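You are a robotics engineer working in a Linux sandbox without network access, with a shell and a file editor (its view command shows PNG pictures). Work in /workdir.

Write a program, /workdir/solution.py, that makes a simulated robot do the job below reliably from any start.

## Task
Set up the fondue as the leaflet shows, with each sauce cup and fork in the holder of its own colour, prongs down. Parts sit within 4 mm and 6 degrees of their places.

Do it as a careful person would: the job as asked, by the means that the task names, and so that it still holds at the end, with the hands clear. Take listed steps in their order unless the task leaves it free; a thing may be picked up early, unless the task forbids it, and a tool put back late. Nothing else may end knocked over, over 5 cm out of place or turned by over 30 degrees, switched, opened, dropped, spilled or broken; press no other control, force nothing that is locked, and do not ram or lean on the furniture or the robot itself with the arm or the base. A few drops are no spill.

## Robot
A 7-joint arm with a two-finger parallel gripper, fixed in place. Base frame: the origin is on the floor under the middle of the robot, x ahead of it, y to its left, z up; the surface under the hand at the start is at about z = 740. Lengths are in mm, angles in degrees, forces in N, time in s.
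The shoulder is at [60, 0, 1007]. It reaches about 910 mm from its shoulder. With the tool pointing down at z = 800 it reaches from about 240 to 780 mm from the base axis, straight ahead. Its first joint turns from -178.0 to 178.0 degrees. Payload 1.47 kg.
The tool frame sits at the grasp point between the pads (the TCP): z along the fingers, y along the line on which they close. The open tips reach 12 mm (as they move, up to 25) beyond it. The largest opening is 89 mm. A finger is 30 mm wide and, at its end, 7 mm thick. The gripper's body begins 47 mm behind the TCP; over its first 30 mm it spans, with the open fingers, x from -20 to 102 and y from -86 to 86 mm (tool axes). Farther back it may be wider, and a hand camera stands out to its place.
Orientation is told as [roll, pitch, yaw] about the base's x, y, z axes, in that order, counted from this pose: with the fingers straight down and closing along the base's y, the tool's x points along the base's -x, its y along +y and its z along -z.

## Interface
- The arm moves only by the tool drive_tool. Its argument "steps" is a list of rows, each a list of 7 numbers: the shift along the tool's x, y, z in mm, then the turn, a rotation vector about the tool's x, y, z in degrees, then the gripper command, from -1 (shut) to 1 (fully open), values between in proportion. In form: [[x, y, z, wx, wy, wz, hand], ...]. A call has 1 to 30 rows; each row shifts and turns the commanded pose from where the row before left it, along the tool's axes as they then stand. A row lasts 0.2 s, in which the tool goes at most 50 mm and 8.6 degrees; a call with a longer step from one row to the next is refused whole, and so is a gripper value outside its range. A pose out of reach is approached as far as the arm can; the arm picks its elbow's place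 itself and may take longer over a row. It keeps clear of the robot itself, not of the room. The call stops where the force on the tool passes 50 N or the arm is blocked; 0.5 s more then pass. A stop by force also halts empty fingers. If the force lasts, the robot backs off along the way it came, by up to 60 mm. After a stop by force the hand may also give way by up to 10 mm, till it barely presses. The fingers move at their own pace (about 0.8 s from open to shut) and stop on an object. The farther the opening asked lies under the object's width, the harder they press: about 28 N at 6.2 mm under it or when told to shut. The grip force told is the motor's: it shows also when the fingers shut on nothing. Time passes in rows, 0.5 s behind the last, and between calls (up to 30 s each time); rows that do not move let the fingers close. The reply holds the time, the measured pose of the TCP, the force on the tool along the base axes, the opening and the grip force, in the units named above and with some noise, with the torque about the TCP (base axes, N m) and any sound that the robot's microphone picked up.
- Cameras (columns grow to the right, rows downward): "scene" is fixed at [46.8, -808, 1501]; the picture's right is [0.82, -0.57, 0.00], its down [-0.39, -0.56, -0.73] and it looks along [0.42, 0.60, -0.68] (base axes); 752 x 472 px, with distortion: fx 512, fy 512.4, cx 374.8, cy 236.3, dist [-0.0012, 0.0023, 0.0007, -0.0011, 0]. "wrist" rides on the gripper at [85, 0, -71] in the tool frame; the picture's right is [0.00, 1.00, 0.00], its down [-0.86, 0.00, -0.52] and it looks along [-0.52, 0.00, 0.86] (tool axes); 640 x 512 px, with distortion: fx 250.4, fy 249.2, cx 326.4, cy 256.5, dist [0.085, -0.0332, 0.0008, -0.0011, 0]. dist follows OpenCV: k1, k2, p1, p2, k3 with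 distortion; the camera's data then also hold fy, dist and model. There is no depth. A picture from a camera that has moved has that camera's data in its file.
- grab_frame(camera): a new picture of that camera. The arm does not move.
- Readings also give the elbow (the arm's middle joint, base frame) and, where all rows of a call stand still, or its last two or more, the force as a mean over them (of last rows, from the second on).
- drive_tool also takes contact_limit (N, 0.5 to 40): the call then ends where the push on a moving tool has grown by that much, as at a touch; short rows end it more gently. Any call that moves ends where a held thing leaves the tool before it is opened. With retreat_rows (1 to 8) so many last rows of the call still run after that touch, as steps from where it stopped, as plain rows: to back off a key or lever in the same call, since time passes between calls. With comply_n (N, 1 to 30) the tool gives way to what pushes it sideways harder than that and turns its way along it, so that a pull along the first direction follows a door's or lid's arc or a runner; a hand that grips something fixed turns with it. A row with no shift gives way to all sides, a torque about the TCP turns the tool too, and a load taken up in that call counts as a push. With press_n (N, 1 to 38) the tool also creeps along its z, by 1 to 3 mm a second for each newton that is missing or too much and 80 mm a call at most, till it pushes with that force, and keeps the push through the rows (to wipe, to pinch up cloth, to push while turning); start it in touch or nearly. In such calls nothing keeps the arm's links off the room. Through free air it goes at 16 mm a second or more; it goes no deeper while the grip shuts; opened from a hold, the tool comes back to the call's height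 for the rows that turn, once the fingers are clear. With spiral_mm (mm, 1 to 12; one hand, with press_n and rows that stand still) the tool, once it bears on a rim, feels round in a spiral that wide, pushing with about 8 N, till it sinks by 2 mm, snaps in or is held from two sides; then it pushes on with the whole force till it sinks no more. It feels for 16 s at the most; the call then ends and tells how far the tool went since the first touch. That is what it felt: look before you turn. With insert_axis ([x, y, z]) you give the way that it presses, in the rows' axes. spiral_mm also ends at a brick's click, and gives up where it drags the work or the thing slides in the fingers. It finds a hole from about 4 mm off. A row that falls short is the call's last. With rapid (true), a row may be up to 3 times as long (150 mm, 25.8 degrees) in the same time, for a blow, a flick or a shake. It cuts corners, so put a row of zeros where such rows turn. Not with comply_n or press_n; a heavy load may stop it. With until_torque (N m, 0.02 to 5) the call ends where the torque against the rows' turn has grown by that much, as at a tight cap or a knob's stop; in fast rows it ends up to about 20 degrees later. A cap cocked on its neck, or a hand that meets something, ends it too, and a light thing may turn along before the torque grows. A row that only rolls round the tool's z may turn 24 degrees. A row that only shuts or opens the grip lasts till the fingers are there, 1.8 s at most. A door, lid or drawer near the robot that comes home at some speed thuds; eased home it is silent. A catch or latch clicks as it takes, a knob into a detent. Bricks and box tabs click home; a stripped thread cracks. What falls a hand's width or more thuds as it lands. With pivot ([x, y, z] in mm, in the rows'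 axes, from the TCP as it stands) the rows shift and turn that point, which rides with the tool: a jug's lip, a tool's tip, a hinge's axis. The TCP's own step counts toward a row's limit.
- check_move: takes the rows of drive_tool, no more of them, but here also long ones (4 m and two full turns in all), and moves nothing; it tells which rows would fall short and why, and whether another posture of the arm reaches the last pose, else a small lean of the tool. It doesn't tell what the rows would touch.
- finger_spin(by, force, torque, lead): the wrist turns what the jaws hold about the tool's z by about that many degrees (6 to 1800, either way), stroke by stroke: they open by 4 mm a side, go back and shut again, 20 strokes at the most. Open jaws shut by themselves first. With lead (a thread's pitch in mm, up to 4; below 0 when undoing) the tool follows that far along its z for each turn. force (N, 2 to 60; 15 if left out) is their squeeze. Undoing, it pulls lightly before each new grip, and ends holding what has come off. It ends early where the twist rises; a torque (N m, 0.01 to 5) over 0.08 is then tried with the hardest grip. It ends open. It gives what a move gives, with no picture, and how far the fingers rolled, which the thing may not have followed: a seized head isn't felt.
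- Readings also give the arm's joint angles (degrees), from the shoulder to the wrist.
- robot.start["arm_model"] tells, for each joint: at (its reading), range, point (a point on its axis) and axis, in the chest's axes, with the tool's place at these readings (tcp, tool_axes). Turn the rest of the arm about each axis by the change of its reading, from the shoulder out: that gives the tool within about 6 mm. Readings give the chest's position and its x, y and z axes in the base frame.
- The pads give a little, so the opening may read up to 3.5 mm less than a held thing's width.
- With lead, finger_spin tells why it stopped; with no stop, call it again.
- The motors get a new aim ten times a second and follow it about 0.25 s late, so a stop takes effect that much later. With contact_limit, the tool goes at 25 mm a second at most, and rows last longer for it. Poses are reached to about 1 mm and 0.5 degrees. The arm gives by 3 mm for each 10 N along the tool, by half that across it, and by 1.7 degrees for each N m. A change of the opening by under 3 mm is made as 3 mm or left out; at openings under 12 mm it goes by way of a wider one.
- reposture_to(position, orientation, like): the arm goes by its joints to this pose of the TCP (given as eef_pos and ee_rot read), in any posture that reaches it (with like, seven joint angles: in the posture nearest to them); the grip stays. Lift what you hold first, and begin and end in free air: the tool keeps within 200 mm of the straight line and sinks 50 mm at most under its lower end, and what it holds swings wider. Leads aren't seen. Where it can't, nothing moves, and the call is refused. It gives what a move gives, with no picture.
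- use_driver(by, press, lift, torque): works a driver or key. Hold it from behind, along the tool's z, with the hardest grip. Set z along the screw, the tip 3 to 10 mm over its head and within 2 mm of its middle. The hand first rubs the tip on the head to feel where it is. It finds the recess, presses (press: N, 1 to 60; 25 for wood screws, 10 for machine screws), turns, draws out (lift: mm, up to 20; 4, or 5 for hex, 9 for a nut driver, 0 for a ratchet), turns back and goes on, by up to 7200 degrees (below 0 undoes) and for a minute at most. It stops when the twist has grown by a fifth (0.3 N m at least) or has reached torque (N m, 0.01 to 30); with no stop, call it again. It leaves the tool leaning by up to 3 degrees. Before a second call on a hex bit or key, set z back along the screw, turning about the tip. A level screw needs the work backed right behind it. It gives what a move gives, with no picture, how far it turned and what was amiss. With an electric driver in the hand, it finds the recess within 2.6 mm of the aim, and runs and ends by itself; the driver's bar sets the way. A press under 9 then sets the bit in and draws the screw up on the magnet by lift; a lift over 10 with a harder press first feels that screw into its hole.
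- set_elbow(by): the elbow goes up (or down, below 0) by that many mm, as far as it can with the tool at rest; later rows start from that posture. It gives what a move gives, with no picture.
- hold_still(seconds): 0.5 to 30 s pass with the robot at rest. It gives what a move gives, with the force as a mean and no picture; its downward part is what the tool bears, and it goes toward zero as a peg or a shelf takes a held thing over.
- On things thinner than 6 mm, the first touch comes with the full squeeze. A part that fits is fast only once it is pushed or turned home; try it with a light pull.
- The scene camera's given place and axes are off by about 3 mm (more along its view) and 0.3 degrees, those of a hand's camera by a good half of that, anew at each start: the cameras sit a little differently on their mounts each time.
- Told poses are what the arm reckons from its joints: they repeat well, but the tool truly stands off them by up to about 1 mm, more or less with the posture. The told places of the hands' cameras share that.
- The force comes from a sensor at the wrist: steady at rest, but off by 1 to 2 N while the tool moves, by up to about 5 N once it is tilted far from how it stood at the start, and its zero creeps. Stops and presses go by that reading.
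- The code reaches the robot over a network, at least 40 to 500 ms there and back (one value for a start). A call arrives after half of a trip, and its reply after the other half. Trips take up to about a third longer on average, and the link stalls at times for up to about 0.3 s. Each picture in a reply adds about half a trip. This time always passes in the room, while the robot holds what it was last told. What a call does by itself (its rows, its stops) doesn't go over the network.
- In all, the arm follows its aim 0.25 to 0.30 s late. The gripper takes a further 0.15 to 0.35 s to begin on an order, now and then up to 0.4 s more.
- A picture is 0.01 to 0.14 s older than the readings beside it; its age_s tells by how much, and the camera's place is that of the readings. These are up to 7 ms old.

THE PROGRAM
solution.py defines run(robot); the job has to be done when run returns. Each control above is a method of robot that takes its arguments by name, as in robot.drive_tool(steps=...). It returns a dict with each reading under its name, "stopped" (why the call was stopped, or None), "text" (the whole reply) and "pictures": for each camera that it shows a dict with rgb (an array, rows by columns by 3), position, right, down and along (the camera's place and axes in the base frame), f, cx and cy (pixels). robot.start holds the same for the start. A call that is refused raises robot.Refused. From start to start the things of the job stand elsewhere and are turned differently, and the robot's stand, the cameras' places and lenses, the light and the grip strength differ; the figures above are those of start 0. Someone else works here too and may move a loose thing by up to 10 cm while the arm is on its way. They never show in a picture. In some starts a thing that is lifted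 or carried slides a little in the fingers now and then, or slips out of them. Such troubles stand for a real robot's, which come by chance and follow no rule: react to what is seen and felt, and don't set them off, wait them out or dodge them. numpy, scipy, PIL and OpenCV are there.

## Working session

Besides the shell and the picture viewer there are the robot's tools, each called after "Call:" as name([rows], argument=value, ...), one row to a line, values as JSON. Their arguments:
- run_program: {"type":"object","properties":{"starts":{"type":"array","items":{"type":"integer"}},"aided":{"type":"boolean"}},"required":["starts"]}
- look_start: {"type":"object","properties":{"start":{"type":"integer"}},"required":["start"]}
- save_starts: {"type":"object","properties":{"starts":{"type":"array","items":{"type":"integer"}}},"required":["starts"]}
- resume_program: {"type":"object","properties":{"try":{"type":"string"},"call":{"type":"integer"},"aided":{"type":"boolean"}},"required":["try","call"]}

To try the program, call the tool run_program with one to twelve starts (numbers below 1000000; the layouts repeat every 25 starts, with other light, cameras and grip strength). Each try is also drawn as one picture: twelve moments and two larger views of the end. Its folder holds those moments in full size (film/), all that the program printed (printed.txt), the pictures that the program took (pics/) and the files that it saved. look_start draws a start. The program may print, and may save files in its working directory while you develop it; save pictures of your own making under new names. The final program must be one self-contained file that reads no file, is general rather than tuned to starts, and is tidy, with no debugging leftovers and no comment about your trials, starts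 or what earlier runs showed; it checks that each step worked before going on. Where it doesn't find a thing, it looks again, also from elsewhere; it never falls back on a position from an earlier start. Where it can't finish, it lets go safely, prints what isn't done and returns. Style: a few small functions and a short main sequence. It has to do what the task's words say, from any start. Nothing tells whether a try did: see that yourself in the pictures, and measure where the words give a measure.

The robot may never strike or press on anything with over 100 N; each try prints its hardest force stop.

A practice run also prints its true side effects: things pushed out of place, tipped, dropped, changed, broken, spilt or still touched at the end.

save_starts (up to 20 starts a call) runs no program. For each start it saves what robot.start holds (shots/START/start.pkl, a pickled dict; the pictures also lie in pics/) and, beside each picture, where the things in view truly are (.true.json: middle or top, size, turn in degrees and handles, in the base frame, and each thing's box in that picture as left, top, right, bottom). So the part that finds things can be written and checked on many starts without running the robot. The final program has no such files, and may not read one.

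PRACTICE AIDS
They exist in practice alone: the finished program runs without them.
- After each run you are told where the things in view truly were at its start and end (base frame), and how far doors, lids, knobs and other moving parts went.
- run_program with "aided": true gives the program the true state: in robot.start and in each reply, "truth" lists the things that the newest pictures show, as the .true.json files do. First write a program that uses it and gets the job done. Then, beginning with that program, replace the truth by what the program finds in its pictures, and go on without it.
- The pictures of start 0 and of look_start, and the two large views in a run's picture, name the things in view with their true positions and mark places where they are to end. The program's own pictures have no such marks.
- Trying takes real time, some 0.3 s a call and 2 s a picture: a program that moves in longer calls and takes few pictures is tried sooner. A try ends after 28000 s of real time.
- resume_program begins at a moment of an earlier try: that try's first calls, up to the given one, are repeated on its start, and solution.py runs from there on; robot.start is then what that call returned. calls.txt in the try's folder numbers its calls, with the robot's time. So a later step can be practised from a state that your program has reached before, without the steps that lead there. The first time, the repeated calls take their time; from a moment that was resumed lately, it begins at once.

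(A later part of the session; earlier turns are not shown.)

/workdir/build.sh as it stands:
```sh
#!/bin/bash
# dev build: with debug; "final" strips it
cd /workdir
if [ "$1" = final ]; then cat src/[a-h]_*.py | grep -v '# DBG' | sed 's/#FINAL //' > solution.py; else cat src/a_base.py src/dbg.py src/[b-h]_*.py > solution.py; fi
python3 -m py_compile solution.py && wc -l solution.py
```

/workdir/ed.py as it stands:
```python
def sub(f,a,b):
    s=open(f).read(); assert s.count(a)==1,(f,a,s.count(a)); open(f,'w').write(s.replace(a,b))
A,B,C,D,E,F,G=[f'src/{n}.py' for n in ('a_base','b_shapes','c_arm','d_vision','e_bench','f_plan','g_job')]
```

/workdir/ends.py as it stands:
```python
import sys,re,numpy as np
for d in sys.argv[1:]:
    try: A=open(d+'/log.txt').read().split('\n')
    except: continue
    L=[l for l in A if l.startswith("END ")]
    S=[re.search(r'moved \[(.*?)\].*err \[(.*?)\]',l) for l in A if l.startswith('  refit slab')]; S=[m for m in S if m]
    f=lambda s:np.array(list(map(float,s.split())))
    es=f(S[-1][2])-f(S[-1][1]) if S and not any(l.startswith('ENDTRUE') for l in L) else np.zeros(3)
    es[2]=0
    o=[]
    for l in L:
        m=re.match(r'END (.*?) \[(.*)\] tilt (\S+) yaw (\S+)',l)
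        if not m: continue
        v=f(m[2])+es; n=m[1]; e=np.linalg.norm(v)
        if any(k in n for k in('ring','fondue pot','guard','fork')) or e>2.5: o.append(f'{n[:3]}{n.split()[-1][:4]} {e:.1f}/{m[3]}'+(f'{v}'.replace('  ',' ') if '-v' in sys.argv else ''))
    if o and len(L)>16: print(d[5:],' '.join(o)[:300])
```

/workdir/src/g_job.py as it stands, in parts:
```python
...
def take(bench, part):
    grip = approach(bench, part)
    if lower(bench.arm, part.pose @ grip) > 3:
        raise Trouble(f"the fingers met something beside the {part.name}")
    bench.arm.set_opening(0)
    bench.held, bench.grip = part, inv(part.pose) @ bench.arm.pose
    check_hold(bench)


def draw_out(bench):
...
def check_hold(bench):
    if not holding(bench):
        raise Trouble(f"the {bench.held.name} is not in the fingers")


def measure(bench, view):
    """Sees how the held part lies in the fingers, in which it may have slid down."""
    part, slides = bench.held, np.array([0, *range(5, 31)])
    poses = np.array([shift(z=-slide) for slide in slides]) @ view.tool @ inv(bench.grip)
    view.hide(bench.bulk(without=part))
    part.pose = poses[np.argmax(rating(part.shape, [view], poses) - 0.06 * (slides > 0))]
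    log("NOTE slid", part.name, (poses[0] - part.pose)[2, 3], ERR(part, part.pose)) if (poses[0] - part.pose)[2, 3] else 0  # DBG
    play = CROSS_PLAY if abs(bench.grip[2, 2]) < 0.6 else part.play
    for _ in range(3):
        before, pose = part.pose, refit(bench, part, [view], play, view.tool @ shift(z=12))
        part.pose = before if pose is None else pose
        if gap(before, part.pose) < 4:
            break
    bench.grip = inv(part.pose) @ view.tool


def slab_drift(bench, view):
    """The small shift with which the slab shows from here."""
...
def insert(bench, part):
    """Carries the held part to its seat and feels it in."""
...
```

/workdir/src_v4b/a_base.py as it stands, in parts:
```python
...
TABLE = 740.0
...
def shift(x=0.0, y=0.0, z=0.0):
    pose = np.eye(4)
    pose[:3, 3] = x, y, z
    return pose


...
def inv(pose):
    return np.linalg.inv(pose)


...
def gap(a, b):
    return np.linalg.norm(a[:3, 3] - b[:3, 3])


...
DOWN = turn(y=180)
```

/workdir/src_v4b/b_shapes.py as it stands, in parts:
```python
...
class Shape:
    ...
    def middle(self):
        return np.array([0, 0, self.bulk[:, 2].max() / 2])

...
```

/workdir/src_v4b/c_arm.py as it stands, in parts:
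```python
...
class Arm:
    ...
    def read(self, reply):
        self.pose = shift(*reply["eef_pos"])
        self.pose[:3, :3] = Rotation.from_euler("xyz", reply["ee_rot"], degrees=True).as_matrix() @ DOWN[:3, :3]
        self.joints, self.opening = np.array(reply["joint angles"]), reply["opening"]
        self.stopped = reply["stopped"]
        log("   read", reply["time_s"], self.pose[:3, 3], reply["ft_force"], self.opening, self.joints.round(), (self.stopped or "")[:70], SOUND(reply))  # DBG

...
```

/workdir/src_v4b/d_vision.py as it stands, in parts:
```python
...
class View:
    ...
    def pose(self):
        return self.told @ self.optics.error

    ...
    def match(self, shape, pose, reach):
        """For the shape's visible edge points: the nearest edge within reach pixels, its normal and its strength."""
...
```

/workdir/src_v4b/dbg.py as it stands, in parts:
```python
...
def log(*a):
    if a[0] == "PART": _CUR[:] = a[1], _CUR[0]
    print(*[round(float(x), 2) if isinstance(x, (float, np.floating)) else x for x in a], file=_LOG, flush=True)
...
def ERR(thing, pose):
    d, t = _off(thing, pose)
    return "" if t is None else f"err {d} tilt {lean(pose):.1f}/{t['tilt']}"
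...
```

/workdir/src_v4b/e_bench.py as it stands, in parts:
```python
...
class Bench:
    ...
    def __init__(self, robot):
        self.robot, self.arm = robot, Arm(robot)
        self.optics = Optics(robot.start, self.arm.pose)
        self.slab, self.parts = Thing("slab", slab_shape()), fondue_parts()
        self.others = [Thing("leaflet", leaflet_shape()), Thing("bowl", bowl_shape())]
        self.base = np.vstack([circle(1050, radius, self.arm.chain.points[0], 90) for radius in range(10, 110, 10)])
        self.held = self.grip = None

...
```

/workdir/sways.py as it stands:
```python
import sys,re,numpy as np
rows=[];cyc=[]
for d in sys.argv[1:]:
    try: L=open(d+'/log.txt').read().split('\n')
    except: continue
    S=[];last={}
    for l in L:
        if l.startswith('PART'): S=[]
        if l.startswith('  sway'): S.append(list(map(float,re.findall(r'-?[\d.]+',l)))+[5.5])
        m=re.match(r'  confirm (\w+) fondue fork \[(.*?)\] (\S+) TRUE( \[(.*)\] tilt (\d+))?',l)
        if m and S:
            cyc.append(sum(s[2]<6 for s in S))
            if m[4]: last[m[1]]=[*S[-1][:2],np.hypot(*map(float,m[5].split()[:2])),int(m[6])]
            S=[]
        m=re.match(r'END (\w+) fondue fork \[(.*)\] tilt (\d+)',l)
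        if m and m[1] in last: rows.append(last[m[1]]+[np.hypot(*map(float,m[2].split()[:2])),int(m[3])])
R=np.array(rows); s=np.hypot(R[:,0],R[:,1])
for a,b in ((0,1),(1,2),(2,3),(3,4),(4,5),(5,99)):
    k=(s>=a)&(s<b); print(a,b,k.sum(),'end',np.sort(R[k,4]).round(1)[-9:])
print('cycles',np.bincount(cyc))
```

```bash
cd /workdir && ./story.sh 056 330; echo; python3 ends.py runs/056*; grep -h "NOTE slid\|NOTE centre\|NOTE unwind\|NOTE refused" runs/056*/log.txt | cut -c1-120 | sort | uniq -c | sort -rn | head -30
```

```text
== runs/056_start500
............
spl guar: p1[1] f3 f2 f5 f4 f6 f5 f3 f1 C4/0.
yel fork: p4[0] f0 C4/2..
ins insp: C0/0 C2/0 C0/0 C1/0 C3/0 C1/0 C3/2 C C
== runs/056_start501
....
blu cup: p0[0] f2 f4 f0 C1/0............
ins insp: C1/0 C1/0 C1/0 C1/0 C1/0 C1/1 C1/0 C C
== runs/056_start502

bur cup: p1[0] f2 f3 f4 f1 C1/0...
blu cup: p0[0] S170(0.61 e1 t0/0) p0[0] f-0 C2/0
red cup: p0[0] f2 f1 C1/0.......
blu fork: p4[0] f-0 !due fork is not in fingers
blu fork: S170(0.36 e3 t6/4) p5[0] f-1 C1/0...
ins insp: C1/0 C2/0 C1/0 C1/0 C1/0 C2/0 C1/0 C C
== runs/056_start503
......
gre cup: p0[0] S170(0.73 e1 t0/0) p0[0] f0 C0/0..........
ins insp: C0/0 C0/0 C0/0 C0/0 C2/0 C0/0 C1/0 C C
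== runs/056_start504
..
bur crow: p2[2] f5 f4 f4 f3 f3 f4 f3 C2/0..............
ins insp: C0/0 C2/0 C1/0 C2/0 C1/0 C1/0 C2/1 C C
== runs/056_start505
....
blu cup: p0[0] f3 f4 f-0 C1/0.
gre cup: p0[0] f2 f4 f0 C1/0..........
ins insp: C1/0 C1/0 C1/0 C0/0 C1/0 C1/0 C1/0 C C
== runs/056_start506
...
yel cup: p1[1] f5 f3 f7 f4 f7 f7 f5 f3 f7 f5 f7 f6 f6 f7 f7 f7 f7 ! does not go into its seat
yel cup: S170(0.67 e0 t0/0) p0[0] f-0 C0/0............
gre fork: p4[1] f70 f70 f0 C doubt
gre fork: S170(0.39)
ins insp: C0/0 C1/0 C1/0 C1/0 C1/0 C1/0 C1/0 C C
== runs/056_start507
...
yel cup: p1[1] f3 f3 f6 f4 f5 f7 f3 f5 f7 f6 f6 f7 f5 f7 f7 f8 f7 ! does not go into its seat
yel cup: S170(0.73 e2 t3/0) p0[0] f1 C1/0.............
ins insp: C1/0 C1/0 C0/0 C0/0 C1/0 C1/1 C1/0 C C
== runs/056_start508
...
yel cup: p0[0] f2 f3 f4 f1 C1/0..
gre cup: p0[0] f3 f3 f2 f1 C1/0....
fon pot: p0[0] p0[0] f0 C1/0....
gre fork: p4[0] f0 !due fork is not in fingers
gre fork: S170(0.41) p5[0] f0 C
ins insp: C1/0 C1/0 C0/0 C2/0 C4/0 doubt C1/2 C0/0 C C
spl guar: S170(0.56 e0 t0/0) p0[0] mv:fonpot3 C1/0
ins insp: C1/0 C1/0 C0/0 C1/0 C1/0 C1/2 C0/0 C C
== runs/056_start509

bur cup: p1[0] f2 f4 f-1 C1/0..
yel cup: p0[0] f3 f4 f3 f5 f1 C1/0........
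spl guar: p0[0] f4 f5 f3 f4 f1 C2/0.
yel fork: p4[0] f-0 C2/0 doubt
yel fork: S170(0.45 e1 t0/0)
red fork: p4[0] f-2 C doubt
red fork: S170(0.40).
ins insp: C2/0 C2/0 C1/0 C2/0 C3/0 doubt C1/0 C2/0 C C
spl guar: S170(0.47 e1 t0/0) p0[0] C1/0
ins insp: C1/0 C1/0 C0/0 C1/0 C1/0 C1/0 C2/0 C C
056_start500 burcrow 2.9/0 iroleg 2.6/0 potring 1.6/0 fonpot 1.6/0 splguar 1.8/0 blufork 3.5/0 yelfork 1.8/2
056_start501 potring 0.4/0 fonpot 1.3/0 splguar 0.7/0 blufork 1.0/1 yelfork 1.2/0
056_start502 potring 0.9/0 fonpot 0.7/0 splguar 0.7/0 blufork 1.0/0 yelfork 0.8/0
056_start503 potring 1.2/0 fonpot 1.1/0 splguar 0.9/0 blufork 1.8/0 yelfork 2.4/0
056_start504 potring 0.7/0 fonpot 1.4/0 splguar 1.2/0 blufork 1.6/0 yelfork 1.6/1
056_start505 potring 0.5/0 fonpot 2.2/0 splguar 1.5/0 blufork 1.0/0 yelfork 0.4/0
056_start506 potring 1.4/0 fonpot 3.2/0 splguar 3.1/0 blufork 1.0/0 yelfork 2.3/0
056_start507 potring 1.5/0 fonpot 2.0/0 splguar 1.8/0 blufork 1.7/1 yelfork 0.6/0
056_start508 burcrow 3.3/0 redcup 2.8/0 iroleg 3.0/2 potring 3.0/0 fonpot 1.7/0 splguar 1.7/0 blufork 3.8/2 yelfork 2.0/0
056_start509 burcrow 2.6/0 potring 1.5/0 fonpot 2.6/0 splguar 2.6/0 blufork 2.6/0 yelfork 1.3/0
      1 NOTE unwind [-57.7   0.3  -0.7 107.8   0.   71.9 121.6]
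      1 NOTE unwind [-55.7 -29.2  -1.7 121.8  -0.8  87.5 122.8]
      1 NOTE unwind [-49.  -13.8  28.5 113.7   6.7  78.6 157.4]
      1 NOTE unwind [-42.8 -16.1  23.6 117.5   6.5  77.3 158.5]
      1 NOTE unwind [-42.   12.4  85.4 110.2 -21.4  56.1  30.8]
      1 NOTE unwind [-36.8 -15.9  -1.4 115.1  -0.4  80.8 141.9]
      1 NOTE unwind [-35.9 -12.   -2.1 106.5  -0.4  85.5 142.1]
      1 NOTE unwind [-23.1  -3.  -19.2 105.4  -1.   77.4 138. ]
      1 NOTE unwind [-103.1  -49.3   73.8  103.6   46.9   93.   146.2]
      1 NOTE unwind [ 148.7  -12.9 -156.2  118.4   75.2   84.5 -129.6]
      1 NOTE unwind [ 126.7   -6.2 -120.2  129.1   81.9   75.9 -130.8]
      1 NOTE unwind [ 116.7   -7.7 -111.1  129.5   80.8   74.5 -130.9]
      1 NOTE unwind [ 116.6  -15.6 -115.1  124.4   72.6   72.8 -128.5]
      1 NOTE unwind [ 114.7  -13.9 -121.2  123.9   70.    79.6 -129.2]
      1 NOTE unwind [ 110.   -11.8 -123.2  124.8   69.3   84.  -130. ]
      1 NOTE unwind [ 107.6  -13.6  -99.9  129.7   77.    69.3 -130.2]
      1 NOTE unwind [ 107.4  -14.7  -99.5  129.4   76.2   68.1 -129.2]
      1 NOTE unwind [  95.4  -13.5 -101.8  128.8   65.9   82.5 -129.8]
      1 NOTE unwind [  78.5  -36.   -43.9  122.4  -24.2   85.7 -137.4]
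      1 NOTE unwind [  71.   -48.6  -45.4  127.1  -32.2   91.2 -143.5]
      1 NOTE slid iron leg 28.0 err [-0.7  0.1 -5.7] tilt 0.1/0
      1 NOTE slid fondue pot 5.0 err [-0.5  0.3 -2.6] tilt 0.2/2
      1 NOTE refused [  89.3   10.5 -105.2  124.1   79.4  105.9 -126.3]
      1 NOTE centre [1.6 1.9]
      1 NOTE centre [ 3.2 -0.9]
```

```bash
cd /workdir && for s in 506 507; do echo == $s; awk '/^PART yellow sauce/{n++} n==1' runs/056_start$s/log.txt | grep -v "^   off\|predict\|route\|ahead" | cut -c1-150 | head -48; done
```

```text
== 506
PART yellow sauce cup
   read 169.8 [499.  -96.5 838.1] [0.0, 0.0, 0.1] 71.3 [-42.   8.  30. 131.  -6.  42.   9.]  
  elbow [-42.   8.  30. 131.  -6.  42.   9.]
   read 174.4 [ 376.8 -478.5  995.1] [-0.8, -0.5, 0.4] 71.3 [-61.   5.   4. 113.   2.  42.  -7.]  
  look 24
  plan yellow sauce cup 0.76 [1]
   read 176.3 [ 376.8 -478.6  995. ] [-0.9, -0.5, 0.2] 77.2 [-61.   5.   4. 113.   2.  42.  -7.]  
   read 179.0 [ 367.3 -645.5  818.7] [-0.6, -0.5, 1.0] 77.2 [-69.  45.   5.  84.   2.  32. -14.]  
  look 25
  refit yellow sauce cup 0.35 moved [-0.4  0.3  0.5] [0. 0. 0.] err [-0.5 -0.2  0.5] tilt 0.0/0
   read 180.3 [ 367.5 -644.1  818.3] [-0.3, -0.9, 0.7] 77.2 [-69.  45.   5.  84.   2.  32. -14.]  
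   read 182.6 [ 367.6 -644.7  781.2] [-0.9, -0.6, 0.5] 77.2 [-69.  49.   4.  84.   2.  28. -14.]  
   read 184.8 [ 367.7 -644.5  781.3] [-0.8, -0.2, 0.7] 54.0 [-69.  49.   4.  84.   2.  28. -14.]  
   read 186.1 [ 367.3 -643.5  807.5] [-1.0, -0.3, -0.3] 54.0 [-69.  46.   4.  84.   2.  31. -14.]  
  look 26
  refit yellow sauce cup 0.19 moved [ 1.3 -1.6  1.5] [-1.7 -0.5 -0.2] err [-0.  -1.8  1.7] tilt 1.5/0
   read 192.9 [ 416.8 -171.8  821.4] [-1.0, -0.6, 0.1] 54.0 [-56.  -6.  34. 158.  30.  10. -32.]  
  look 27
  refit yellow sauce cup 0.24 moved [-0.1  0.2 -0.1] [0.2 0.1 0.3] err [ 0.4 -0.5  2.1] tilt 0.3/1
  refit slab 0.17 moved [-0.1 -0.  -0.3] [ 0.  0. -0.] err [-1.  -0.2 -0.3] tilt 0.0/0
   read 194.7 [ 417.4 -172.8  821.2] [-0.8, -0.7, 0.1] 54.0 [-56.  -6.  34. 157.  29.  10. -32.]  
   read 197.4 [ 419.  -172.   801.6] [1.1, -0.1, 1.0] 54.0 [-57.  -1.  35. 158.  23.   5. -27.] stopped in row 11: the force on the tool changed by as
  feel yellow sauce cup 0 True 4.53
   read 198.5 [ 417.2 -172.2  808.1] [-0.7, -0.4, -0.3] 54.0 [-56.  -3.  34. 158.  25.   7. -28.]  
  look 28
  refit yellow sauce cup 0.22 moved [ 0.6 -0.1  0.5] [-0.1 -0.7 -0.1] err [ 1.3 -1.1  2.5] tilt 0.6/1
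  refit slab 0.12 moved [ 0.  -0.  -0.1] [0. 0. 0.] err [-0.9 -0.2 -0.1] tilt 0.0/0
   read 200.2 [ 418.9 -172.1  807.8] [-1.1, -0.5, -0.2] 54.0 [-57.  -2.  34. 157.  23.   8. -27.]  
   read 202.0 [ 420.  -171.9  799.6] [-1.1, 0.4, 1.6] 54.0 [-57.  -0.  34. 157.  20.   6. -25.] stopped in row 5: the force on the tool changed by as 
  feel yellow sauce cup 1 True 2.85
   read 202.8 [ 418.6 -172.1  805.8] [-1.4, -0.7, -0.1] 54.0 [-57.  -2.  34. 157.  23.   7. -28.]  
   read 203.7 [ 415.7 -171.6  806.2] [-1.0, -0.4, 0.1] 54.0 [-57.  -2.  34. 158.  22.   8. -27.]  
   read 205.0 [ 416.6 -171.6  803.5] [-0.7, -0.3, 0.6] 54.0 [-57.  -2.  34. 158.  21.   7. -26.] stopped in row 3: the force on the tool changed by as
  feel yellow sauce cup 2 True 6.75
   read 206.0 [ 416.2 -171.3  810.2] [-1.2, -0.3, 0.1] 54.0 [-56.  -4.  34. 158.  23.   9. -27.]  
   read 206.9 [ 419.4 -170.8  810.6] [-1.2, -0.2, 0.3] 54.0 [-56.  -3.  34. 157.  24.   8. -27.]  
   read 208.8 [ 419.7 -171.6  800.4] [0.5, -2.6, 0.7] 54.0 [-57.  -0.  34. 158.  21.   6. -25.] stopped in row 6: the force on the tool changed by as 
  feel yellow sauce cup 3 True 3.65
   read 209.7 [ 418.8 -170.6  807. ] [-1.2, -0.4, 0.2] 54.0 [-56.  -2.  34. 158.  23.   7. -27.]  
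  look 29
  refit yellow sauce cup 0.26 moved [-0.  -0.1  0.2] [-0.1 -0.2  0.4] err [ 0.8 -1.2  1.9] tilt 0.4/2
  refit slab 0.14 moved [ 0.1  0.2 -0.1] [0. 0. 0.] err [-0.8 -0.  -0.1] tilt 0.0/0
   read 211.4 [ 416.8 -173.   807. ] [-0.9, -0.3, -0.2] 54.0 [-57.  -2.  34. 157.  21.   8. -26.]  
   read 212.8 [ 417.  -172.8  803.2] [-0.9, -0.2, 0.3] 54.0 [-57.  -2.  34. 157.  20.   7. -25.] stopped in row 3: the force on the tool changed by as
  feel yellow sauce cup 4 True 6.65
   read 213.7 [ 417.3 -172.   810.4] [-1.1, -0.3, -0.3] 54.0 [-56.  -3.  34. 157.  22.   9. -26.]  
  look 30
  refit yellow sauce cup 0.22 moved [-0.  -0.   0.1] [ 0.1  0.1 -0. ] err [ 0.9 -0.9  1.9] tilt 0.5/2
== 507
PART yellow sauce cup
   read 184.6 [ 379.9 -498.3  995.5] [-0.3, -1.2, -0.3] 72.0 [-54.   9.  -4. 108.   3.  43.  -7.]  
  look 24
  plan yellow sauce cup 0.76 [1]
   read 186.9 [ 380.  -497.9  995.3] [-0.2, -1.0, -0.3] 76.8 [-54.   9.  -4. 108.   3.  43.  -7.]  
   read 189.8 [ 374.7 -657.6  819.1] [-0.1, -1.0, 0.0] 76.8 [-61.  48.  -4.  79.   5.  33.  -3.]  
  look 25
  refit yellow sauce cup 0.39 moved [0.1 0.6 1. ] [0. 0. 0.] err [-0.3 -0.3  1. ] tilt 0.0/0
   read 191.6 [ 374.9 -656.1  818.5] [0.4, -0.4, -0.1] 76.8 [-61.  48.  -4.  79.   5.  34.  -2.]  
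   read 194.0 [ 374.1 -657.1  782.9] [0.0, -0.6, 0.2] 76.8 [-61.  51.  -4.  79.   5.  30.  -3.]  
   read 196.2 [ 374.1 -656.9  782.9] [-0.1, -0.5, 0.2] 54.5 [-61.  51.  -4.  79.   5.  30.  -3.]  
   read 197.8 [ 374.2 -656.8  807.1] [-0.4, -1.2, -1.1] 54.5 [-61.  49.  -4.  79.   5.  33.  -3.]  
  look 26
  refit yellow sauce cup 0.19 moved [ 0.4 -2.   1.5] [-1.4 -1.1  0.7] err [ 0.  -1.7  1.7] tilt 1.8/0
   read 205.0 [ 401.4 -208.2  832.1] [-0.1, -1.1, -0.8] 54.5 [-48.  -7.  18. 157.  21.  12. -29.]  
  look 27
  refit yellow sauce cup 0.19 moved [-0.2 -0.2 -0.1] [-0.3  0.3 -1. ] err [ 0.9 -0.9  1.7] tilt 0.6/2
  refit slab 0.2 moved [-0.1 -0.  -0.1] [ 0.  0. -0.] err [ 0.3  0.3 -0.1] tilt 0.0/0
   read 207.2 [ 401.3 -208.1  832.1] [0.0, -0.9, -0.8] 54.5 [-47.  -7.  17. 157.  23.  12. -31.]  
   read 210.6 [ 401.6 -208.8  801.2] [-0.1, -0.7, -0.9] 54.5 [-45.  -0.  17. 157.  27.   6. -35.] stopped in row 13: the force on the tool changed by 
  feel yellow sauce cup 0 True 2.86
   read 211.7 [ 400.  -208.3  809.1] [0.1, -0.7, -0.5] 54.5 [-45.  -2.  16. 157.  26.   8. -34.]  
  look 28
  refit yellow sauce cup 0.21 moved [ 0.4 -0.5  0.4] [-1.  -0.6 -0.5] err [ 1.3 -0.2  1.7] tilt 1.3/1
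  refit slab 0.13 moved [ 0.   0.1 -0. ] [ 0.  0. -0.] err [ 0.4  0.5 -0. ] tilt 0.0/0
   read 213.8 [ 402.8 -208.4  808.6] [-0.3, -0.8, -1.2] 54.5 [-45.  -2.  16. 156.  26.  10. -35.]  
   read 215.7 [ 402.7 -209.4  800.8] [-0.5, -1.2, 0.7] 54.5 [-45.   0.  16. 156.  27.   8. -37.] stopped in row 5: the force on the tool changed by as
  feel yellow sauce cup 1 True 2.8
   read 217.0 [ 402.1 -209.   808. ] [0.0, -0.6, -1.2] 54.5 [-45.  -2.  16. 156.  26.  10. -36.]  
   read 218.0 [ 399.2 -208.   807.9] [-0.1, -0.5, -0.9] 54.5 [-45.  -2.  16. 156.  26.  10. -35.]  
   read 219.6 [ 399.7 -207.6  804.4] [0.1, -0.5, -1.2] 54.5 [-45.  -1.  16. 156.  27.   9. -36.] stopped in row 4: the force on the tool changed by as
  feel yellow sauce cup 2 True 6.4
   read 220.7 [ 398.9 -208.   812.2] [-0.2, -0.6, -0.7] 54.5 [-45.  -3.  16. 156.  26.  10. -35.]  
   read 221.7 [ 401.2 -206.3  811.2] [0.1, -1.1, -0.6] 54.5 [-45.  -3.  16. 156.  25.  10. -34.]  
   read 223.7 [ 402.7 -208.6  802.5] [0.0, -2.6, 0.2] 54.5 [-44.  -0.  16. 156.  26.   8. -35.] stopped in row 6: the force on the tool changed by as 
  feel yellow sauce cup 3 True 4.5
   read 224.8 [ 401.6 -207.3  808.6] [0.3, -0.7, -0.5] 54.5 [-44.  -2.  16. 156.  25.   9. -34.]  
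  look 29
  refit yellow sauce cup 0.23 moved [-0.7  0.5 -0.3] [ 0.9  1.1 -0.4] err [ 1.3 -0.7  1.4] tilt 1.3/3
  refit slab 0.15 moved [ 0.  -0.   0.1] [ 0.  0. -0.] err [0.4 0.3 0.1] tilt 0.0/0
   read 226.9 [ 399.6 -209.2  809.5] [-0.5, -0.8, -0.7] 54.5 [-44.  -2.  15. 157.  31.   8. -40.]  
   read 228.7 [ 400.6 -208.8  803.2] [0.2, -0.1, -0.4] 54.5 [-43.  -1.  15. 156.  32.   7. -41.] stopped in row 5: the force on the tool changed by as
  feel yellow sauce cup 4 True 4.78
   read 229.9 [ 398.6 -208.7  809.1] [0.0, -0.2, -1.2] 54.5 [-43.  -2.  15. 157.  31.   8. -40.]  
  look 30
  refit yellow sauce cup 0.22 moved [ 0.4 -0.   0.4] [-0.  -0.5  0.2] err [ 1.2 -1.1  1.8] tilt 0.5/2
  refit slab 0.13 moved [0.2 0.1 0.1] [ 0.  0. -0.] err [0.6 0.5 0.1] tilt 0.0/0
   read 232.1 [ 401.1 -206.5  809.4] [0.1, -0.6, -0.5] 54.5 [-44.  -2.  16. 157.  26.   7. -35.]  
```

```bash
cd /workdir && cat feels.py; python3 feels.py runs/056* runs/051* 2>&1 | tail -30
```

```text
import sys,re,collections,numpy as np
ok=collections.defaultdict(list); no=collections.defaultdict(list); bad=collections.defaultdict(list)
for d in sys.argv[1:]:
    try: L=open(d+'/log.txt').read().split('\n')
    except: continue
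    H=[]
    for l in L:
        if l.startswith('PART'): H=[]
        m=re.match(r'  feel (.*) (\d+) (\w+) (\S+)',l)
        if m: H.append(float(m[4])); k=m[1].split()[-2] if 'cup' in m[1] else m[1].split()[-1]
        m=re.match(r'  confirm .*TRUE \[(.*)\] tilt (\d+)',l)
        if m and H:
            good=abs(float(m[1].split()[2]))<1.6 and (int(m[2])<2 or k in('fork','leg'))
            (ok if good else bad)[k].append(H[-1]); no[k]+=H[:-1]; H=[]
for k in ok: print(k,'seated',len(ok[k]),np.percentile(ok[k],[0,10,50,90,97,100]).round(1),'| passed over',np.round(sorted(no[k])[:9],1),len(no[k]),'| badly',np.round(sorted(bad[k])[:6],1))
burner seated 16 [-1.  -0.7 -0.3  0.5  0.7  0.8] | passed over [1.7 2.  3.3 3.5 3.6 3.6 4.1] 7 | badly [1.6 2.4]
tin seated 18 [-0.7 -0.2  0.3  0.7  0.9  1. ] | passed over [] 0 | badly []
crown seated 18 [0.1 0.1 0.8 1.3 2.  2.5] | passed over [3.4 3.4 3.6 3.8 4.  4.6] 6 | badly []
sauce seated 69 [-0.4 -0.1  0.5  2.3  2.8  2.8] | passed over [1.9 2.2 2.3 2.3 2.3 2.6 3.1 3.1 3.2] 25 | badly [2.4 2.8 2.9]
leg seated 54 [-1.6 -0.6  0.1  0.9  2.1  3.3] | passed over [19.2 19.3 19.5 20.  21.  21.1 21.2 21.3 21.3] 12 | badly []
ring seated 19 [-0.9 -0.7 -0.1  0.2  0.4  0.5] | passed over [] 0 | badly []
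pot seated 18 [-1.4 -0.9 -0.4  0.3  0.5  0.5] | passed over [] 0 | badly []
guard seated 18 [-0.3 -0.3  0.5  1.   1.2  1.4] | passed over [1.9 2.8 3.  3.2 3.6 3.8 3.8 3.9 3.9] 50 | badly [3.6 3.7 3.8 3.9 4.2 5.2]
fork seated 38 [-1.  -0.4  0.4  0.9  0.9  1.2] | passed over [] 0 | badly []
```

```bash
cd /workdir && cat > inh3.py <<'EOF'
import sys,re,collections,numpy as np
np.set_printoptions(precision=1,suppress=True)
R=collections.defaultdict(list)
f=lambda s:np.array(list(map(float,s.split())))
for d in sys.argv[1:]:
    try: L=open(d+'/log.txt').read().split('\n')
    except: continue
    cur=None
    for l in L:
        m=re.match(r'  plan (.*) (\S+) \[(\d+)',l)
        if m: cur=m[1]; g=int(m[3]); E=[]; hd=None
        m=re.match(r'  route .*\] \[(.*)\]',l)
        if m and cur: p=f(m[1]); hd=p[1]+p[2]
        m=re.match(r'  refit (.*?) (\S+) moved \[(.*?)\].*err \[(.*?)\]',l)
        if m and m[1]==cur:
            e=f(m[4]); c,s=np.cos(np.radians(hd)),np.sin(np.radians(hd)); E.append((np.array([c*e[0]+s*e[1],-s*e[0]+c*e[1],e[2]]),float(m[2])))
        if l.startswith('  feel') and cur and len(E)>=3:
            k=' '.join(cur.split()[-2:]) if 'sauce' not in cur else cur.split()[0]
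            R[k,g].append(np.r_[E[0][0],E[-1][0],E[-1][1],float(l.split()[-1])]); cur=None
for k in sorted(R):
    A=np.array(R[k]); print(k,len(A),'table',A[:,:3].mean(0),A[:,:3].std(0),'hand',A[:,3:6].mean(0),A[:,3:6].std(0),'score %.2f'%A[:,6].mean(),'h',np.percentile(A[:,7],[10,50,90]))
EOF
python3 inh3.py runs/051* runs/056*
```

```text
('blue', 0) 8 table [-0.2 -0.2  0.6] [0.5 0.5 0.2] hand [ 0.1 -0.2  0.4] [0.6 0.4 0.3] score 0.27 h [-0.4  1.   3.4]
('blue', 1) 3 table [0.1 1.  0.6] [0.8 0.3 0.1] hand [0.8 0.6 0.2] [0.7 0.6 0.1] score 0.23 h [0.1 0.2 0.5]
('burner crown', 0) 8 table [-0.1  0.1  0.6] [0.3 0.6 0.2] hand [-0.1  0.1  0.2] [0.4 0.6 0.5] score 0.35 h [0.1 0.4 0.9]
('burner crown', 1) 1 table [-0.5  0.6  0.7] [0. 0. 0.] hand [-0.7  0.1  0.3] [0. 0. 0.] score 0.43 h [1.2 1.2 1.2]
('burner crown', 2) 1 table [0.6 0.7 0.8] [0. 0. 0.] hand [-0.7 -0.   3.6] [0. 0. 0.] score 0.39 h [4.5 4.5 4.5]
('burner cup', 0) 5 table [-0.  -0.3 -0.2] [0.8 0.4 0.1] hand [ 0.6 -0.2  0.1] [0.3 0.6 0.3] score 0.23 h [-0.8 -0.3  1.9]
('burner cup', 1) 6 table [ 0.1 -0.1 -0.3] [0.5 0.5 0.2] hand [ 0.4  0.2 -0.3] [0.4 0.5 0.3] score 0.19 h [-0.4 -0.2  1.8]
('fondue fork', 0) 20 table [-0.5  0.5  0.4] [1.1 0.6 0.2] hand [ 1.2  0.1 -0.3] [0.7 0.4 0.6] score 0.25 h [-0.6  0.3  0.9]
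('fondue fork', 1) 1 table [ 0.5 -0.5  0.5] [0. 0. 0.] hand [-0.5  0.4  0.2] [0. 0. 0.] score 0.29 h [0.4 0.4 0.4]
('fondue pot', 0) 10 table [-0.2 -0.1  0.3] [0.4 0.6 0.4] hand [-0.2  0.2  0. ] [0.5 0.5 0.3] score 0.25 h [-1.3 -0.4  0.1]
('fuel tin', 0) 8 table [-0.   0.3  0.3] [0.5 0.5 0.3] hand [-0.3  0.4  0.9] [0.4 0.5 0.4] score 0.35 h [0.2 0.5 0.9]
('fuel tin', 1) 2 table [-0.5  0.1  0.1] [0.2 0.5 0. ] hand [-0.6 -0.5  0.8] [0.1 0.  0.9] score 0.32 h [-0.   0.3  0.5]
('green', 0) 11 table [-0.3  0.3  0.6] [0.6 0.4 0.2] hand [0.  0.2 0.7] [0.9 0.7 0.4] score 0.25 h [0.  0.5 2.6]
('iron leg', 0) 19 table [0.2 0.  0.4] [0.9 0.6 0.1] hand [0.2 0.  0.1] [0.9 0.6 1. ] score 0.26 h [-1.2  0.   0.6]
('iron leg', 1) 13 table [0.  0.6 0.7] [0.5 0.5 0.1] hand [0.  0.4 0.2] [1.1 0.4 0.5] score 0.21 h [-0.1  0.1 15.6]
('iron leg', 19) 1 table [-1.3  0.5 -8.1] [0. 0. 0.] hand [ 1.1  0.4 -1.9] [0. 0. 0.] score 0.37 h [21.3 21.3 21.3]
('iron leg', 28) 1 table [-0.6 -0.3 -0.7] [0. 0. 0.] hand [-0.2 -0.3  0.5] [0. 0. 0.] score 0.37 h [0.9 0.9 0.9]
('pot ring', 0) 9 table [ 0.   0.1 -0.1] [0.7 0.5 0.2] hand [0.1 0.  0. ] [0.7 0.5 0.5] score 0.20 h [-0.8 -0.2  0.2]
('pot ring', 1) 1 table [0.2 0.2 0.1] [0. 0. 0.] hand [-0.9  0.1  0.1] [0. 0. 0.] score 0.21 h [0.2 0.2 0.2]
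('red', 0) 10 table [-0.3  0.1  0.6] [0.6 0.5 0.1] hand [-0.1  0.2  0.7] [0.8 0.4 0.4] score 0.33 h [-0.1  0.2  2.2]
('red', 1) 1 table [0.  0.4 0.4] [0. 0. 0.] hand [0.1 0.4 0.6] [0. 0. 0.] score 0.30 h [0.5 0.5 0.5]
('splash guard', 0) 12 table [-0.4 -0.2  0.2] [0.4 0.4 0.4] hand [-0.6 -0.1  0.1] [0.5 0.4 0.5] score 0.23 h [0.9 4.6 5.4]
('splash guard', 1) 7 table [ 0.3  0.3 -0. ] [0.5 0.5 0.1] hand [0.2 0.1 0.5] [0.8 0.4 0.4] score 0.32 h [-0.3 -0.1  1.8]
('yellow', 0) 11 table [-0.5  0.2  0.7] [0.8 0.6 0.2] hand [-0.1  0.2  0.5] [0.8 0.4 0.3] score 0.29 h [-0.2  0.5  3.4]
('yellow', 1) 2 table [-0.   0.5  0.8] [0.1 0.1 0.2] hand [-0.8  0.4  1.9] [0.3 0.1 0.2] score 0.21 h [3.  3.7 4.4]
```

```bash
cd /workdir && for s in 502 508; do echo == $s; grep -B26 "TROUBLE" runs/056_start$s/log.txt | grep -v "^   off\|predict\|route\|ahead" | cut -c1-150 ; done; python3 sways.py runs/056* | tail -12
```

```text
== 502
   read 544.0 [630.2 -12.  978.8] [-0.1, -0.3, -0.3] 11.5 [ 36.  27. -28.  90. -30.  75. 109.]  
   read 546.5 [ 599.6   63.  1014.3] [-0.2, -0.5, -1.0] 11.5 [ 53.  39. -31.  83. -48.  97. 121.]  
  look 83
  stand 546.5 ('fon', 480.0, 11.0, 0) ('spl', 480.0, 11.0, 0) ('blu', 600.0, 45.0, 1)
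  refit blue fondue fork 0.18 moved [ 0.4 -0.1  0.2] [-0.1 -0.1 -0. ] err [ 0.4  1.7 -0.8] tilt 0.5/1
  refit slab 0.05 moved [-0.1  1.1  0.2] [0.  0.  0.1] err [0.3 1.5 0.2] tilt 0.0/0
   read 549.0 [ 599.6   62.7 1014.3] [-0.3, -0.6, -0.9] 11.5 [ 53.  40. -31.  83. -48.  98. 121.]  
   read 555.6 [600.2  65.1 925. ] [-0.4, -0.8, -0.9] 11.5 [ 51.  47. -28.  85. -45.  93. 128.]  
   read 557.0 [600.5  65.1 922.2] [0.0, -0.7, -0.2] 11.5 [ 51.  47. -28.  85. -45.  92. 128.] stopped in row 4: the force on the tool changed by as mu
  feel blue fondue fork 0 True -0.42
   read 558.2 [600.5  65.1 922.2] [-0.2, -0.3, -0.7] 16.6 [ 51.  47. -28.  85. -45.  92. 128.]  
   read 560.3 [600.5  65.1 922.3] [-0.1, -0.4, -0.7] 16.6 [ 51.  47. -28.  85. -45.  92. 128.]  
  look 84
  stand 560.3 ('fon', 480.0, 11.0, 0) ('spl', 480.0, 11.0, 0) ('blu', 602.0, 48.0, 1)
  refit blue fondue fork 0.25 moved [ 0.2 -0.  -0.1] [-0.7  0.7  0. ] err [ 0.5  1.5 -0.5] tilt 1.1/1
  sway 2.37 -2.58 5.5
   read 561.5 [600.2  67.  922.1] [-0.2, -0.6, -0.7] 16.6 [ 51.  48. -28.  84. -45.  93. 128.]  
   read 563.2 [600.2  68.7 922.3] [-0.5, 2.2, -0.3] 0.0 [ 51.  48. -28.  84. -45.  93. 128.]  
TROUBLE the blue fondue fork is not in the fingers
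== 508
  sway 12.57 -1.93 5.5
   read 757.3 [ 596.3 -138.5  920.9] [0.4, 0.7, 0.2] 16.3 [ -66.   53.   40.   85.   40.   87. -124.]  
   read 758.6 [ 596.2 -138.5  920.7] [0.6, 0.6, 0.5] 11.5 [ -66.   53.   40.   85.   40.   87. -124.]  
   read 760.0 [ 598.7 -128.4  922. ] [-0.1, -0.4, 0.8] 11.5 [ -66.   50.   40.   88.   39.   84. -124.]  
   read 761.3 [ 598.3 -127.5  922.2] [0.4, 0.5, 0.4] 16.3 [ -66.   49.   40.   88.   40.   84. -124.]  
   read 763.4 [ 598.3 -127.5  922.2] [0.3, 0.5, 0.3] 16.3 [ -66.   49.   40.   88.   40.   84. -124.]  
  look 112
  stand 763.4 ('fon', 475.0, -87.0, 0) ('spl', 476.0, -87.0, 0) ('blu', 597.0, -50.0, 1) ('yel', 462.0, -213.0, 0)
  refit green fondue fork 0.26 moved [-0.1 -0.  -0.1] [ 1.4  0.6 -0. ] 
  sway 4.49 2.82 5.5
   read 764.8 [ 597.3 -130.9  922.4] [0.6, 0.5, 0.5] 16.3 [ -66.   50.   40.   87.   40.   85. -124.]  
   read 766.0 [ 597.4 -130.9  922.5] [0.4, 0.5, 0.8] 11.5 [ -66.   50.   40.   87.   40.   85. -124.]  
   read 767.0 [ 598.6 -127.1  922.8] [0.4, 0.8, 0.7] 11.5 [ -66.   49.   40.   88.   40.   84. -124.]  
   read 768.3 [ 598.6 -127.1  922.8] [0.5, 0.5, 0.5] 17.0 [ -66.   49.   40.   88.   40.   84. -124.]  
   read 770.4 [ 598.6 -127.1  922.8] [0.4, 0.3, 0.7] 17.0 [ -66.   49.   40.   88.   40.   84. -124.]  
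  look 113
  stand 770.4 ('fon', 475.0, -87.0, 0) ('spl', 475.0, -87.0, 0) ('blu', 597.0, -50.0, 1) ('yel', 462.0, -213.0, 0)
  refit green fondue fork 0.24 moved [-0.1  0.  -0. ] [ 1.9  0.7 -0. ] 
  sway 6.18 3.47 5.5
   read 771.7 [ 597.2 -132.2  922.8] [0.7, 0.4, 0.7] 17.0 [ -66.   50.   40.   87.   40.   85. -124.]  
   read 773.0 [ 597.1 -134.1  922.8] [-0.8, -1.9, 1.1] 0.0 [ -66.   51.   40.   87.   40.   86. -124.]  
TROUBLE the green fondue fork is not in the fingers
0 1 7 end [0.9 1.  1.1 1.1 1.3 1.7 3.3]
1 2 7 end [0.2 0.9 0.9 1.3 1.5 2.1 2.8]
2 3 4 end [0.3 0.5 0.9 1.4]
3 4 2 end [1.3 1.6]
4 5 0 end []
5 99 0 end []
cycles [ 0 12  7  4  7  6  2  0  0  1  0  1]
```

```bash
cd /workdir && sed -i "s/startswith('ENDTRUE') for l in L/startswith('ENDTRUE') for l in A/" ends.py && python3 ends.py runs/056*; grep -h "  ahead" runs/056*/log.txt | awk '{n=NF; for(i=1;i<=NF;i++) if($i ~ /^[0-9.-]+$/){s=$i; l=$(i+1); break}; if(s>0.5){ if(l<0.4) print }}' | cut -c1-120 | sort | head -40; grep -c "  ahead" runs/056*/log.txt | head -3; grep -h "NOTE moved" runs/056*/log.txt | cut -c1-120
```

```text
056_start500 potring 1.3/0 fonpot 1.4/0 splguar 2.1/0 blufork 2.1/0 yelfork 3.3/2
056_start501 potring 0.4/0 fonpot 1.4/0 splguar 0.7/0 blufork 1.0/1 yelfork 1.1/0
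056_start502 potring 0.4/0 fonpot 0.0/0 splguar 0.3/0 blufork 1.1/0 yelfork 0.9/0
056_start503 potring 0.7/0 fonpot 1.4/0 splguar 1.2/0 blufork 0.9/0 yelfork 1.5/0
056_start504 potring 0.7/0 fonpot 1.4/0 splguar 1.2/0 blufork 1.3/0 yelfork 1.7/1
056_start505 potring 0.5/0 fonpot 2.2/0 splguar 1.4/0 blufork 0.9/0 yelfork 0.5/0
056_start506 potring 0.8/0 fonpot 2.2/0 splguar 2.1/0 blufork 0.3/0 yelfork 1.3/0
056_start507 potring 0.9/0 fonpot 1.4/0 splguar 1.2/0 blufork 1.3/1 yelfork 0.2/0
056_start508 potring 2.5/0 fonpot 1.0/0 splguar 1.0/0 blufork 2.8/2 yelfork 0.9/0
056_start509 potring 0.6/0 fonpot 1.4/0 splguar 1.4/0 blufork 1.6/0 yelfork 1.4/0
  ahead fondue pot 0.56 -0.08 err [0.7 0.7 0. ] tilt 0.0/0
  ahead fondue pot 0.56 0.16 err [ 0.   0.6 -0. ] tilt 0.0/0
  ahead fondue pot 0.56 0.28 err [-0.5  0.6  0. ] tilt 0.0/0
  ahead fondue pot 0.56 0.34 err [ 0.4  0.3 -0. ] tilt 0.0/0
  ahead fondue pot 0.56 0.39 err [ 0.2 -0.   0. ] tilt 0.0/0
  ahead fondue pot 0.61 -0.1 err [0.7 0.7 0. ] tilt 0.0/0
  ahead fondue pot 0.61 0.27 err [ 0.2 -0.   0. ] tilt 0.0/0
  ahead fondue pot 0.67 0.39 err [ 1.1 -0.6  0. ] tilt 0.0/0
  ahead fondue pot 0.72 0.04 err [ 1.1 -0.6  0. ] tilt 0.0/0
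  ahead fondue pot 0.89 0.38 err [ 2.3 -1.7  0. ] tilt 0.0/0
  ahead fondue pot 1.0 0.3 err [3.3 0.3 0. ] tilt 0.0/0
  ahead green sauce cup 0.89 0.33 err [-0.2 -0.4  0. ] tilt 0.0/0
  ahead pot ring 0.61 0.33 err [-1.1 -0.5  0. ] tilt 0.0/0
  ahead pot ring 0.72 0.33 err [-0.8  0.7  0. ] tilt 0.0/0
  ahead pot ring 0.94 0.3 err [-1.1 -0.5  0. ] tilt 0.0/0
  ahead pot ring 1.0 0.37 err [ 0.4 -0.3 -0. ] tilt 0.0/0
  ahead red sauce cup 0.67 0.35 err [-1.1  0.2  0. ] tilt 0.0/0
  ahead red sauce cup 0.83 0.36 err [-0.4 -1.2  0. ] tilt 0.0/0
  ahead splash guard 1.0 0.39 err [-0.4  1.9  0. ] tilt 0.0/0
runs/056_start500/log.txt:81
runs/056_start501/log.txt:81
runs/056_start502/log.txt:82
NOTE moved fondue pot [474.0, -87.0, 897.0] [477.0, -87.0, 897.0]
```

```bash
cd /workdir && grep -B12 -A22 "NOTE slid iron" runs/056*/log.txt | grep -v "   off\|predict\|route\|ahead" | cut -c1-190
```

```text
runs/056_start505/log.txt-   read 394.7 [ 643.9 -294.6  896.6] [-0.4, 0.0, 0.0] 34.0 [-14.  42. -20.  70.  14.  70.  32.]  
runs/056_start505/log.txt-  look 52
runs/056_start505/log.txt-  refit iron leg 0.43 moved [ 0.3  1.5 -0. ] [ 0.  0. -0.] err [0.1 0.5 0.5] tilt 0.0/0
runs/056_start505/log.txt-   read 396.5 [ 644.2 -292.9  896.3] [-0.2, -0.1, -0.3] 34.0 [-14.  42. -20.  70.  14.  70.  32.]  
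runs/056_start505/log.txt-   read 400.0 [ 644.4 -292.1  835.6] [-0.2, 0.0, -0.2] 34.0 [-14.  46. -19.  75.  16.  62.  32.]  
runs/056_start505/log.txt-   read 401.7 [ 644.3 -292.   835.3] [-0.2, 0.0, -0.2] 11.6 [-14.  46. -19.  75.  16.  62.  32.]  
runs/056_start505/log.txt-   read 403.5 [ 644.  -292.2  880.9] [-0.1, -0.1, -1.3] 11.6 [-14.  43. -20.  72.  14.  68.  32.]  
runs/056_start505/log.txt-  look 53
runs/056_start505/log.txt:NOTE slid iron leg 28.0 err [-0.7  0.1 -5.7] tilt 0.1/0
runs/056_start505/log.txt-  refit iron leg 0.36 moved [ 0.2 -0.2  1.1] [-0.2  0.   0. ] err [-0.4  0.1 -4.6] tilt 0.2/0
runs/056_start505/log.txt-   read 409.9 [495.1 -31.  931.3] [-0.1, -0.2, -1.0] 11.6 [  4.  -4.  -8. 127.  -1.  57.  -1.]  
runs/056_start505/log.txt-  look 54
runs/056_start505/log.txt-  refit iron leg 0.29 moved [-0.6  0.5  3.8] [ 0.1  0.  -0. ] err [-0.9  0.5 -0.7] tilt 0.1/0
runs/056_start505/log.txt-  refit slab 0.1 moved [ 0.3 -0.8  0.1] [ 0.   0.  -0.1] err [ 0.3 -1.   0.1] tilt 0.0/0
runs/056_start505/log.txt-   read 412.2 [495.9 -32.4 931. ] [-0.1, -0.1, -0.9] 11.6 [  4.  -4.  -8. 127.  -1.  57.  -1.]  
runs/056_start505/log.txt-   read 417.8 [497.1 -32.3 869.4] [0.0, 0.0, 0.3] 11.6 [  4.   2.  -8. 132.   0.  46.  -2.] stopped in row 24: the force on the tool changed by as much as was ask 
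runs/056_start505/log.txt-  feel iron leg 0 True -1.16
runs/056_start505/log.txt-   read 419.5 [496.4 -32.3 869.5] [-0.2, -0.1, 0.2] 30.0 [  4.   2.  -8. 132.   0.  46.  -2.]  
runs/056_start505/log.txt-   read 421.3 [496.2 -32.  908. ] [-0.1, 0.0, -0.1] 30.0 [  4.  -2.  -8. 129.  -0.  53.  -1.]  
runs/056_start505/log.txt-  look 55
runs/056_start505/log.txt-  refit iron leg 0.31 moved [-0.5  1.   0.7] [ 0.4 -0.9 -0.1] err [0.8 0.6 0.1] tilt 1.1/0
runs/056_start505/log.txt-  confirm iron leg [ 1.4  0.5 -0.4] 1.07 TRUE [-0.3 -0.6 -0.5] tilt 0 yaw -14
runs/056_start505/log.txt-PART iron leg
```

```bash
cd /workdir && grep -h " 1 130 " runs/056*/log.txt | cut -c1-140; python3 - <<'EOF'
from ed import *
sub(G,'''    bench.held, bench.grip = part, inv(part.pose) @ bench.arm.pose
    check_hold(bench)
''','''    bench.held, bench.grip = part, inv(part.pose) @ bench.arm.pose
    bench.table_grip = bench.grip if abs(part.pose[2, 3] - TABLE) < 2 else None
    check_hold(bench)
''')
sub(G,'''        if gap(before, part.pose) < 4:
            break
    bench.grip = inv(part.pose) @ view.tool
''','''        if gap(before, part.pose) < 4:
            break
    if bench.table_grip is not None:  # it was taken at a known height and cannot slide up: it only seems to be nearer
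        nearer, sight = max(0, inv(view.tool @ inv(bench.table_grip))[2, 3]), part.middle() - view.told[:3, 3]
    bench.grip = inv(part.pose) @ view.tool
''')
sub(G,'''        nearer, sight = max(0, inv(view.tool @ inv(bench.table_grip))[2, 3]), part.middle() - view.told[:3, 3]
''','''        nearer, sight = max(0, inv(inv(view.tool) @ part.pose @ bench.table_grip)[2, 3]), part.middle() - view.told[:3, 3]
        part.pose = shift(*nearer * sight / (sight @ view.tool[:3, 2])) @ part.pose
        log("  nearer", nearer, ERR(part, part.pose))  # DBG
''')
sub(E,"self.held = self.grip = None","self.held = self.grip = self.table_grip = None")
EOF
python3 - <<'EOF'
# sanity check of the sign
import numpy as np,sys
sys.path.insert(0,'/workdir')
exec(open('/workdir/src/a_base.py').read())
tool=shift(400,0,800)@DOWN; part=shift(400,0,760); g=inv(part)@tool
part2=shift(z=2)@part
print(inv(inv(tool)@part2@g)[2,3])
EOF
```

```text
  spot fondue pot 1 130 [0.11] err [ 79.1 -47.3   0. ] tilt 0.0/0
  spot fondue pot 1 130 [0.1] err [102.7 -51.5   0. ] tilt 0.0/0
  spot fondue pot 1 130 [0.24] err [ 1.3 -0.3 -0. ] tilt 0.0/0
  spot fondue pot 1 130 [0.25] err [ 2.3 -1.7  0. ] tilt 0.0/0
2.0
```

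```bash
cd /workdir && ./build.sh
```

```text
1510 solution.py
```

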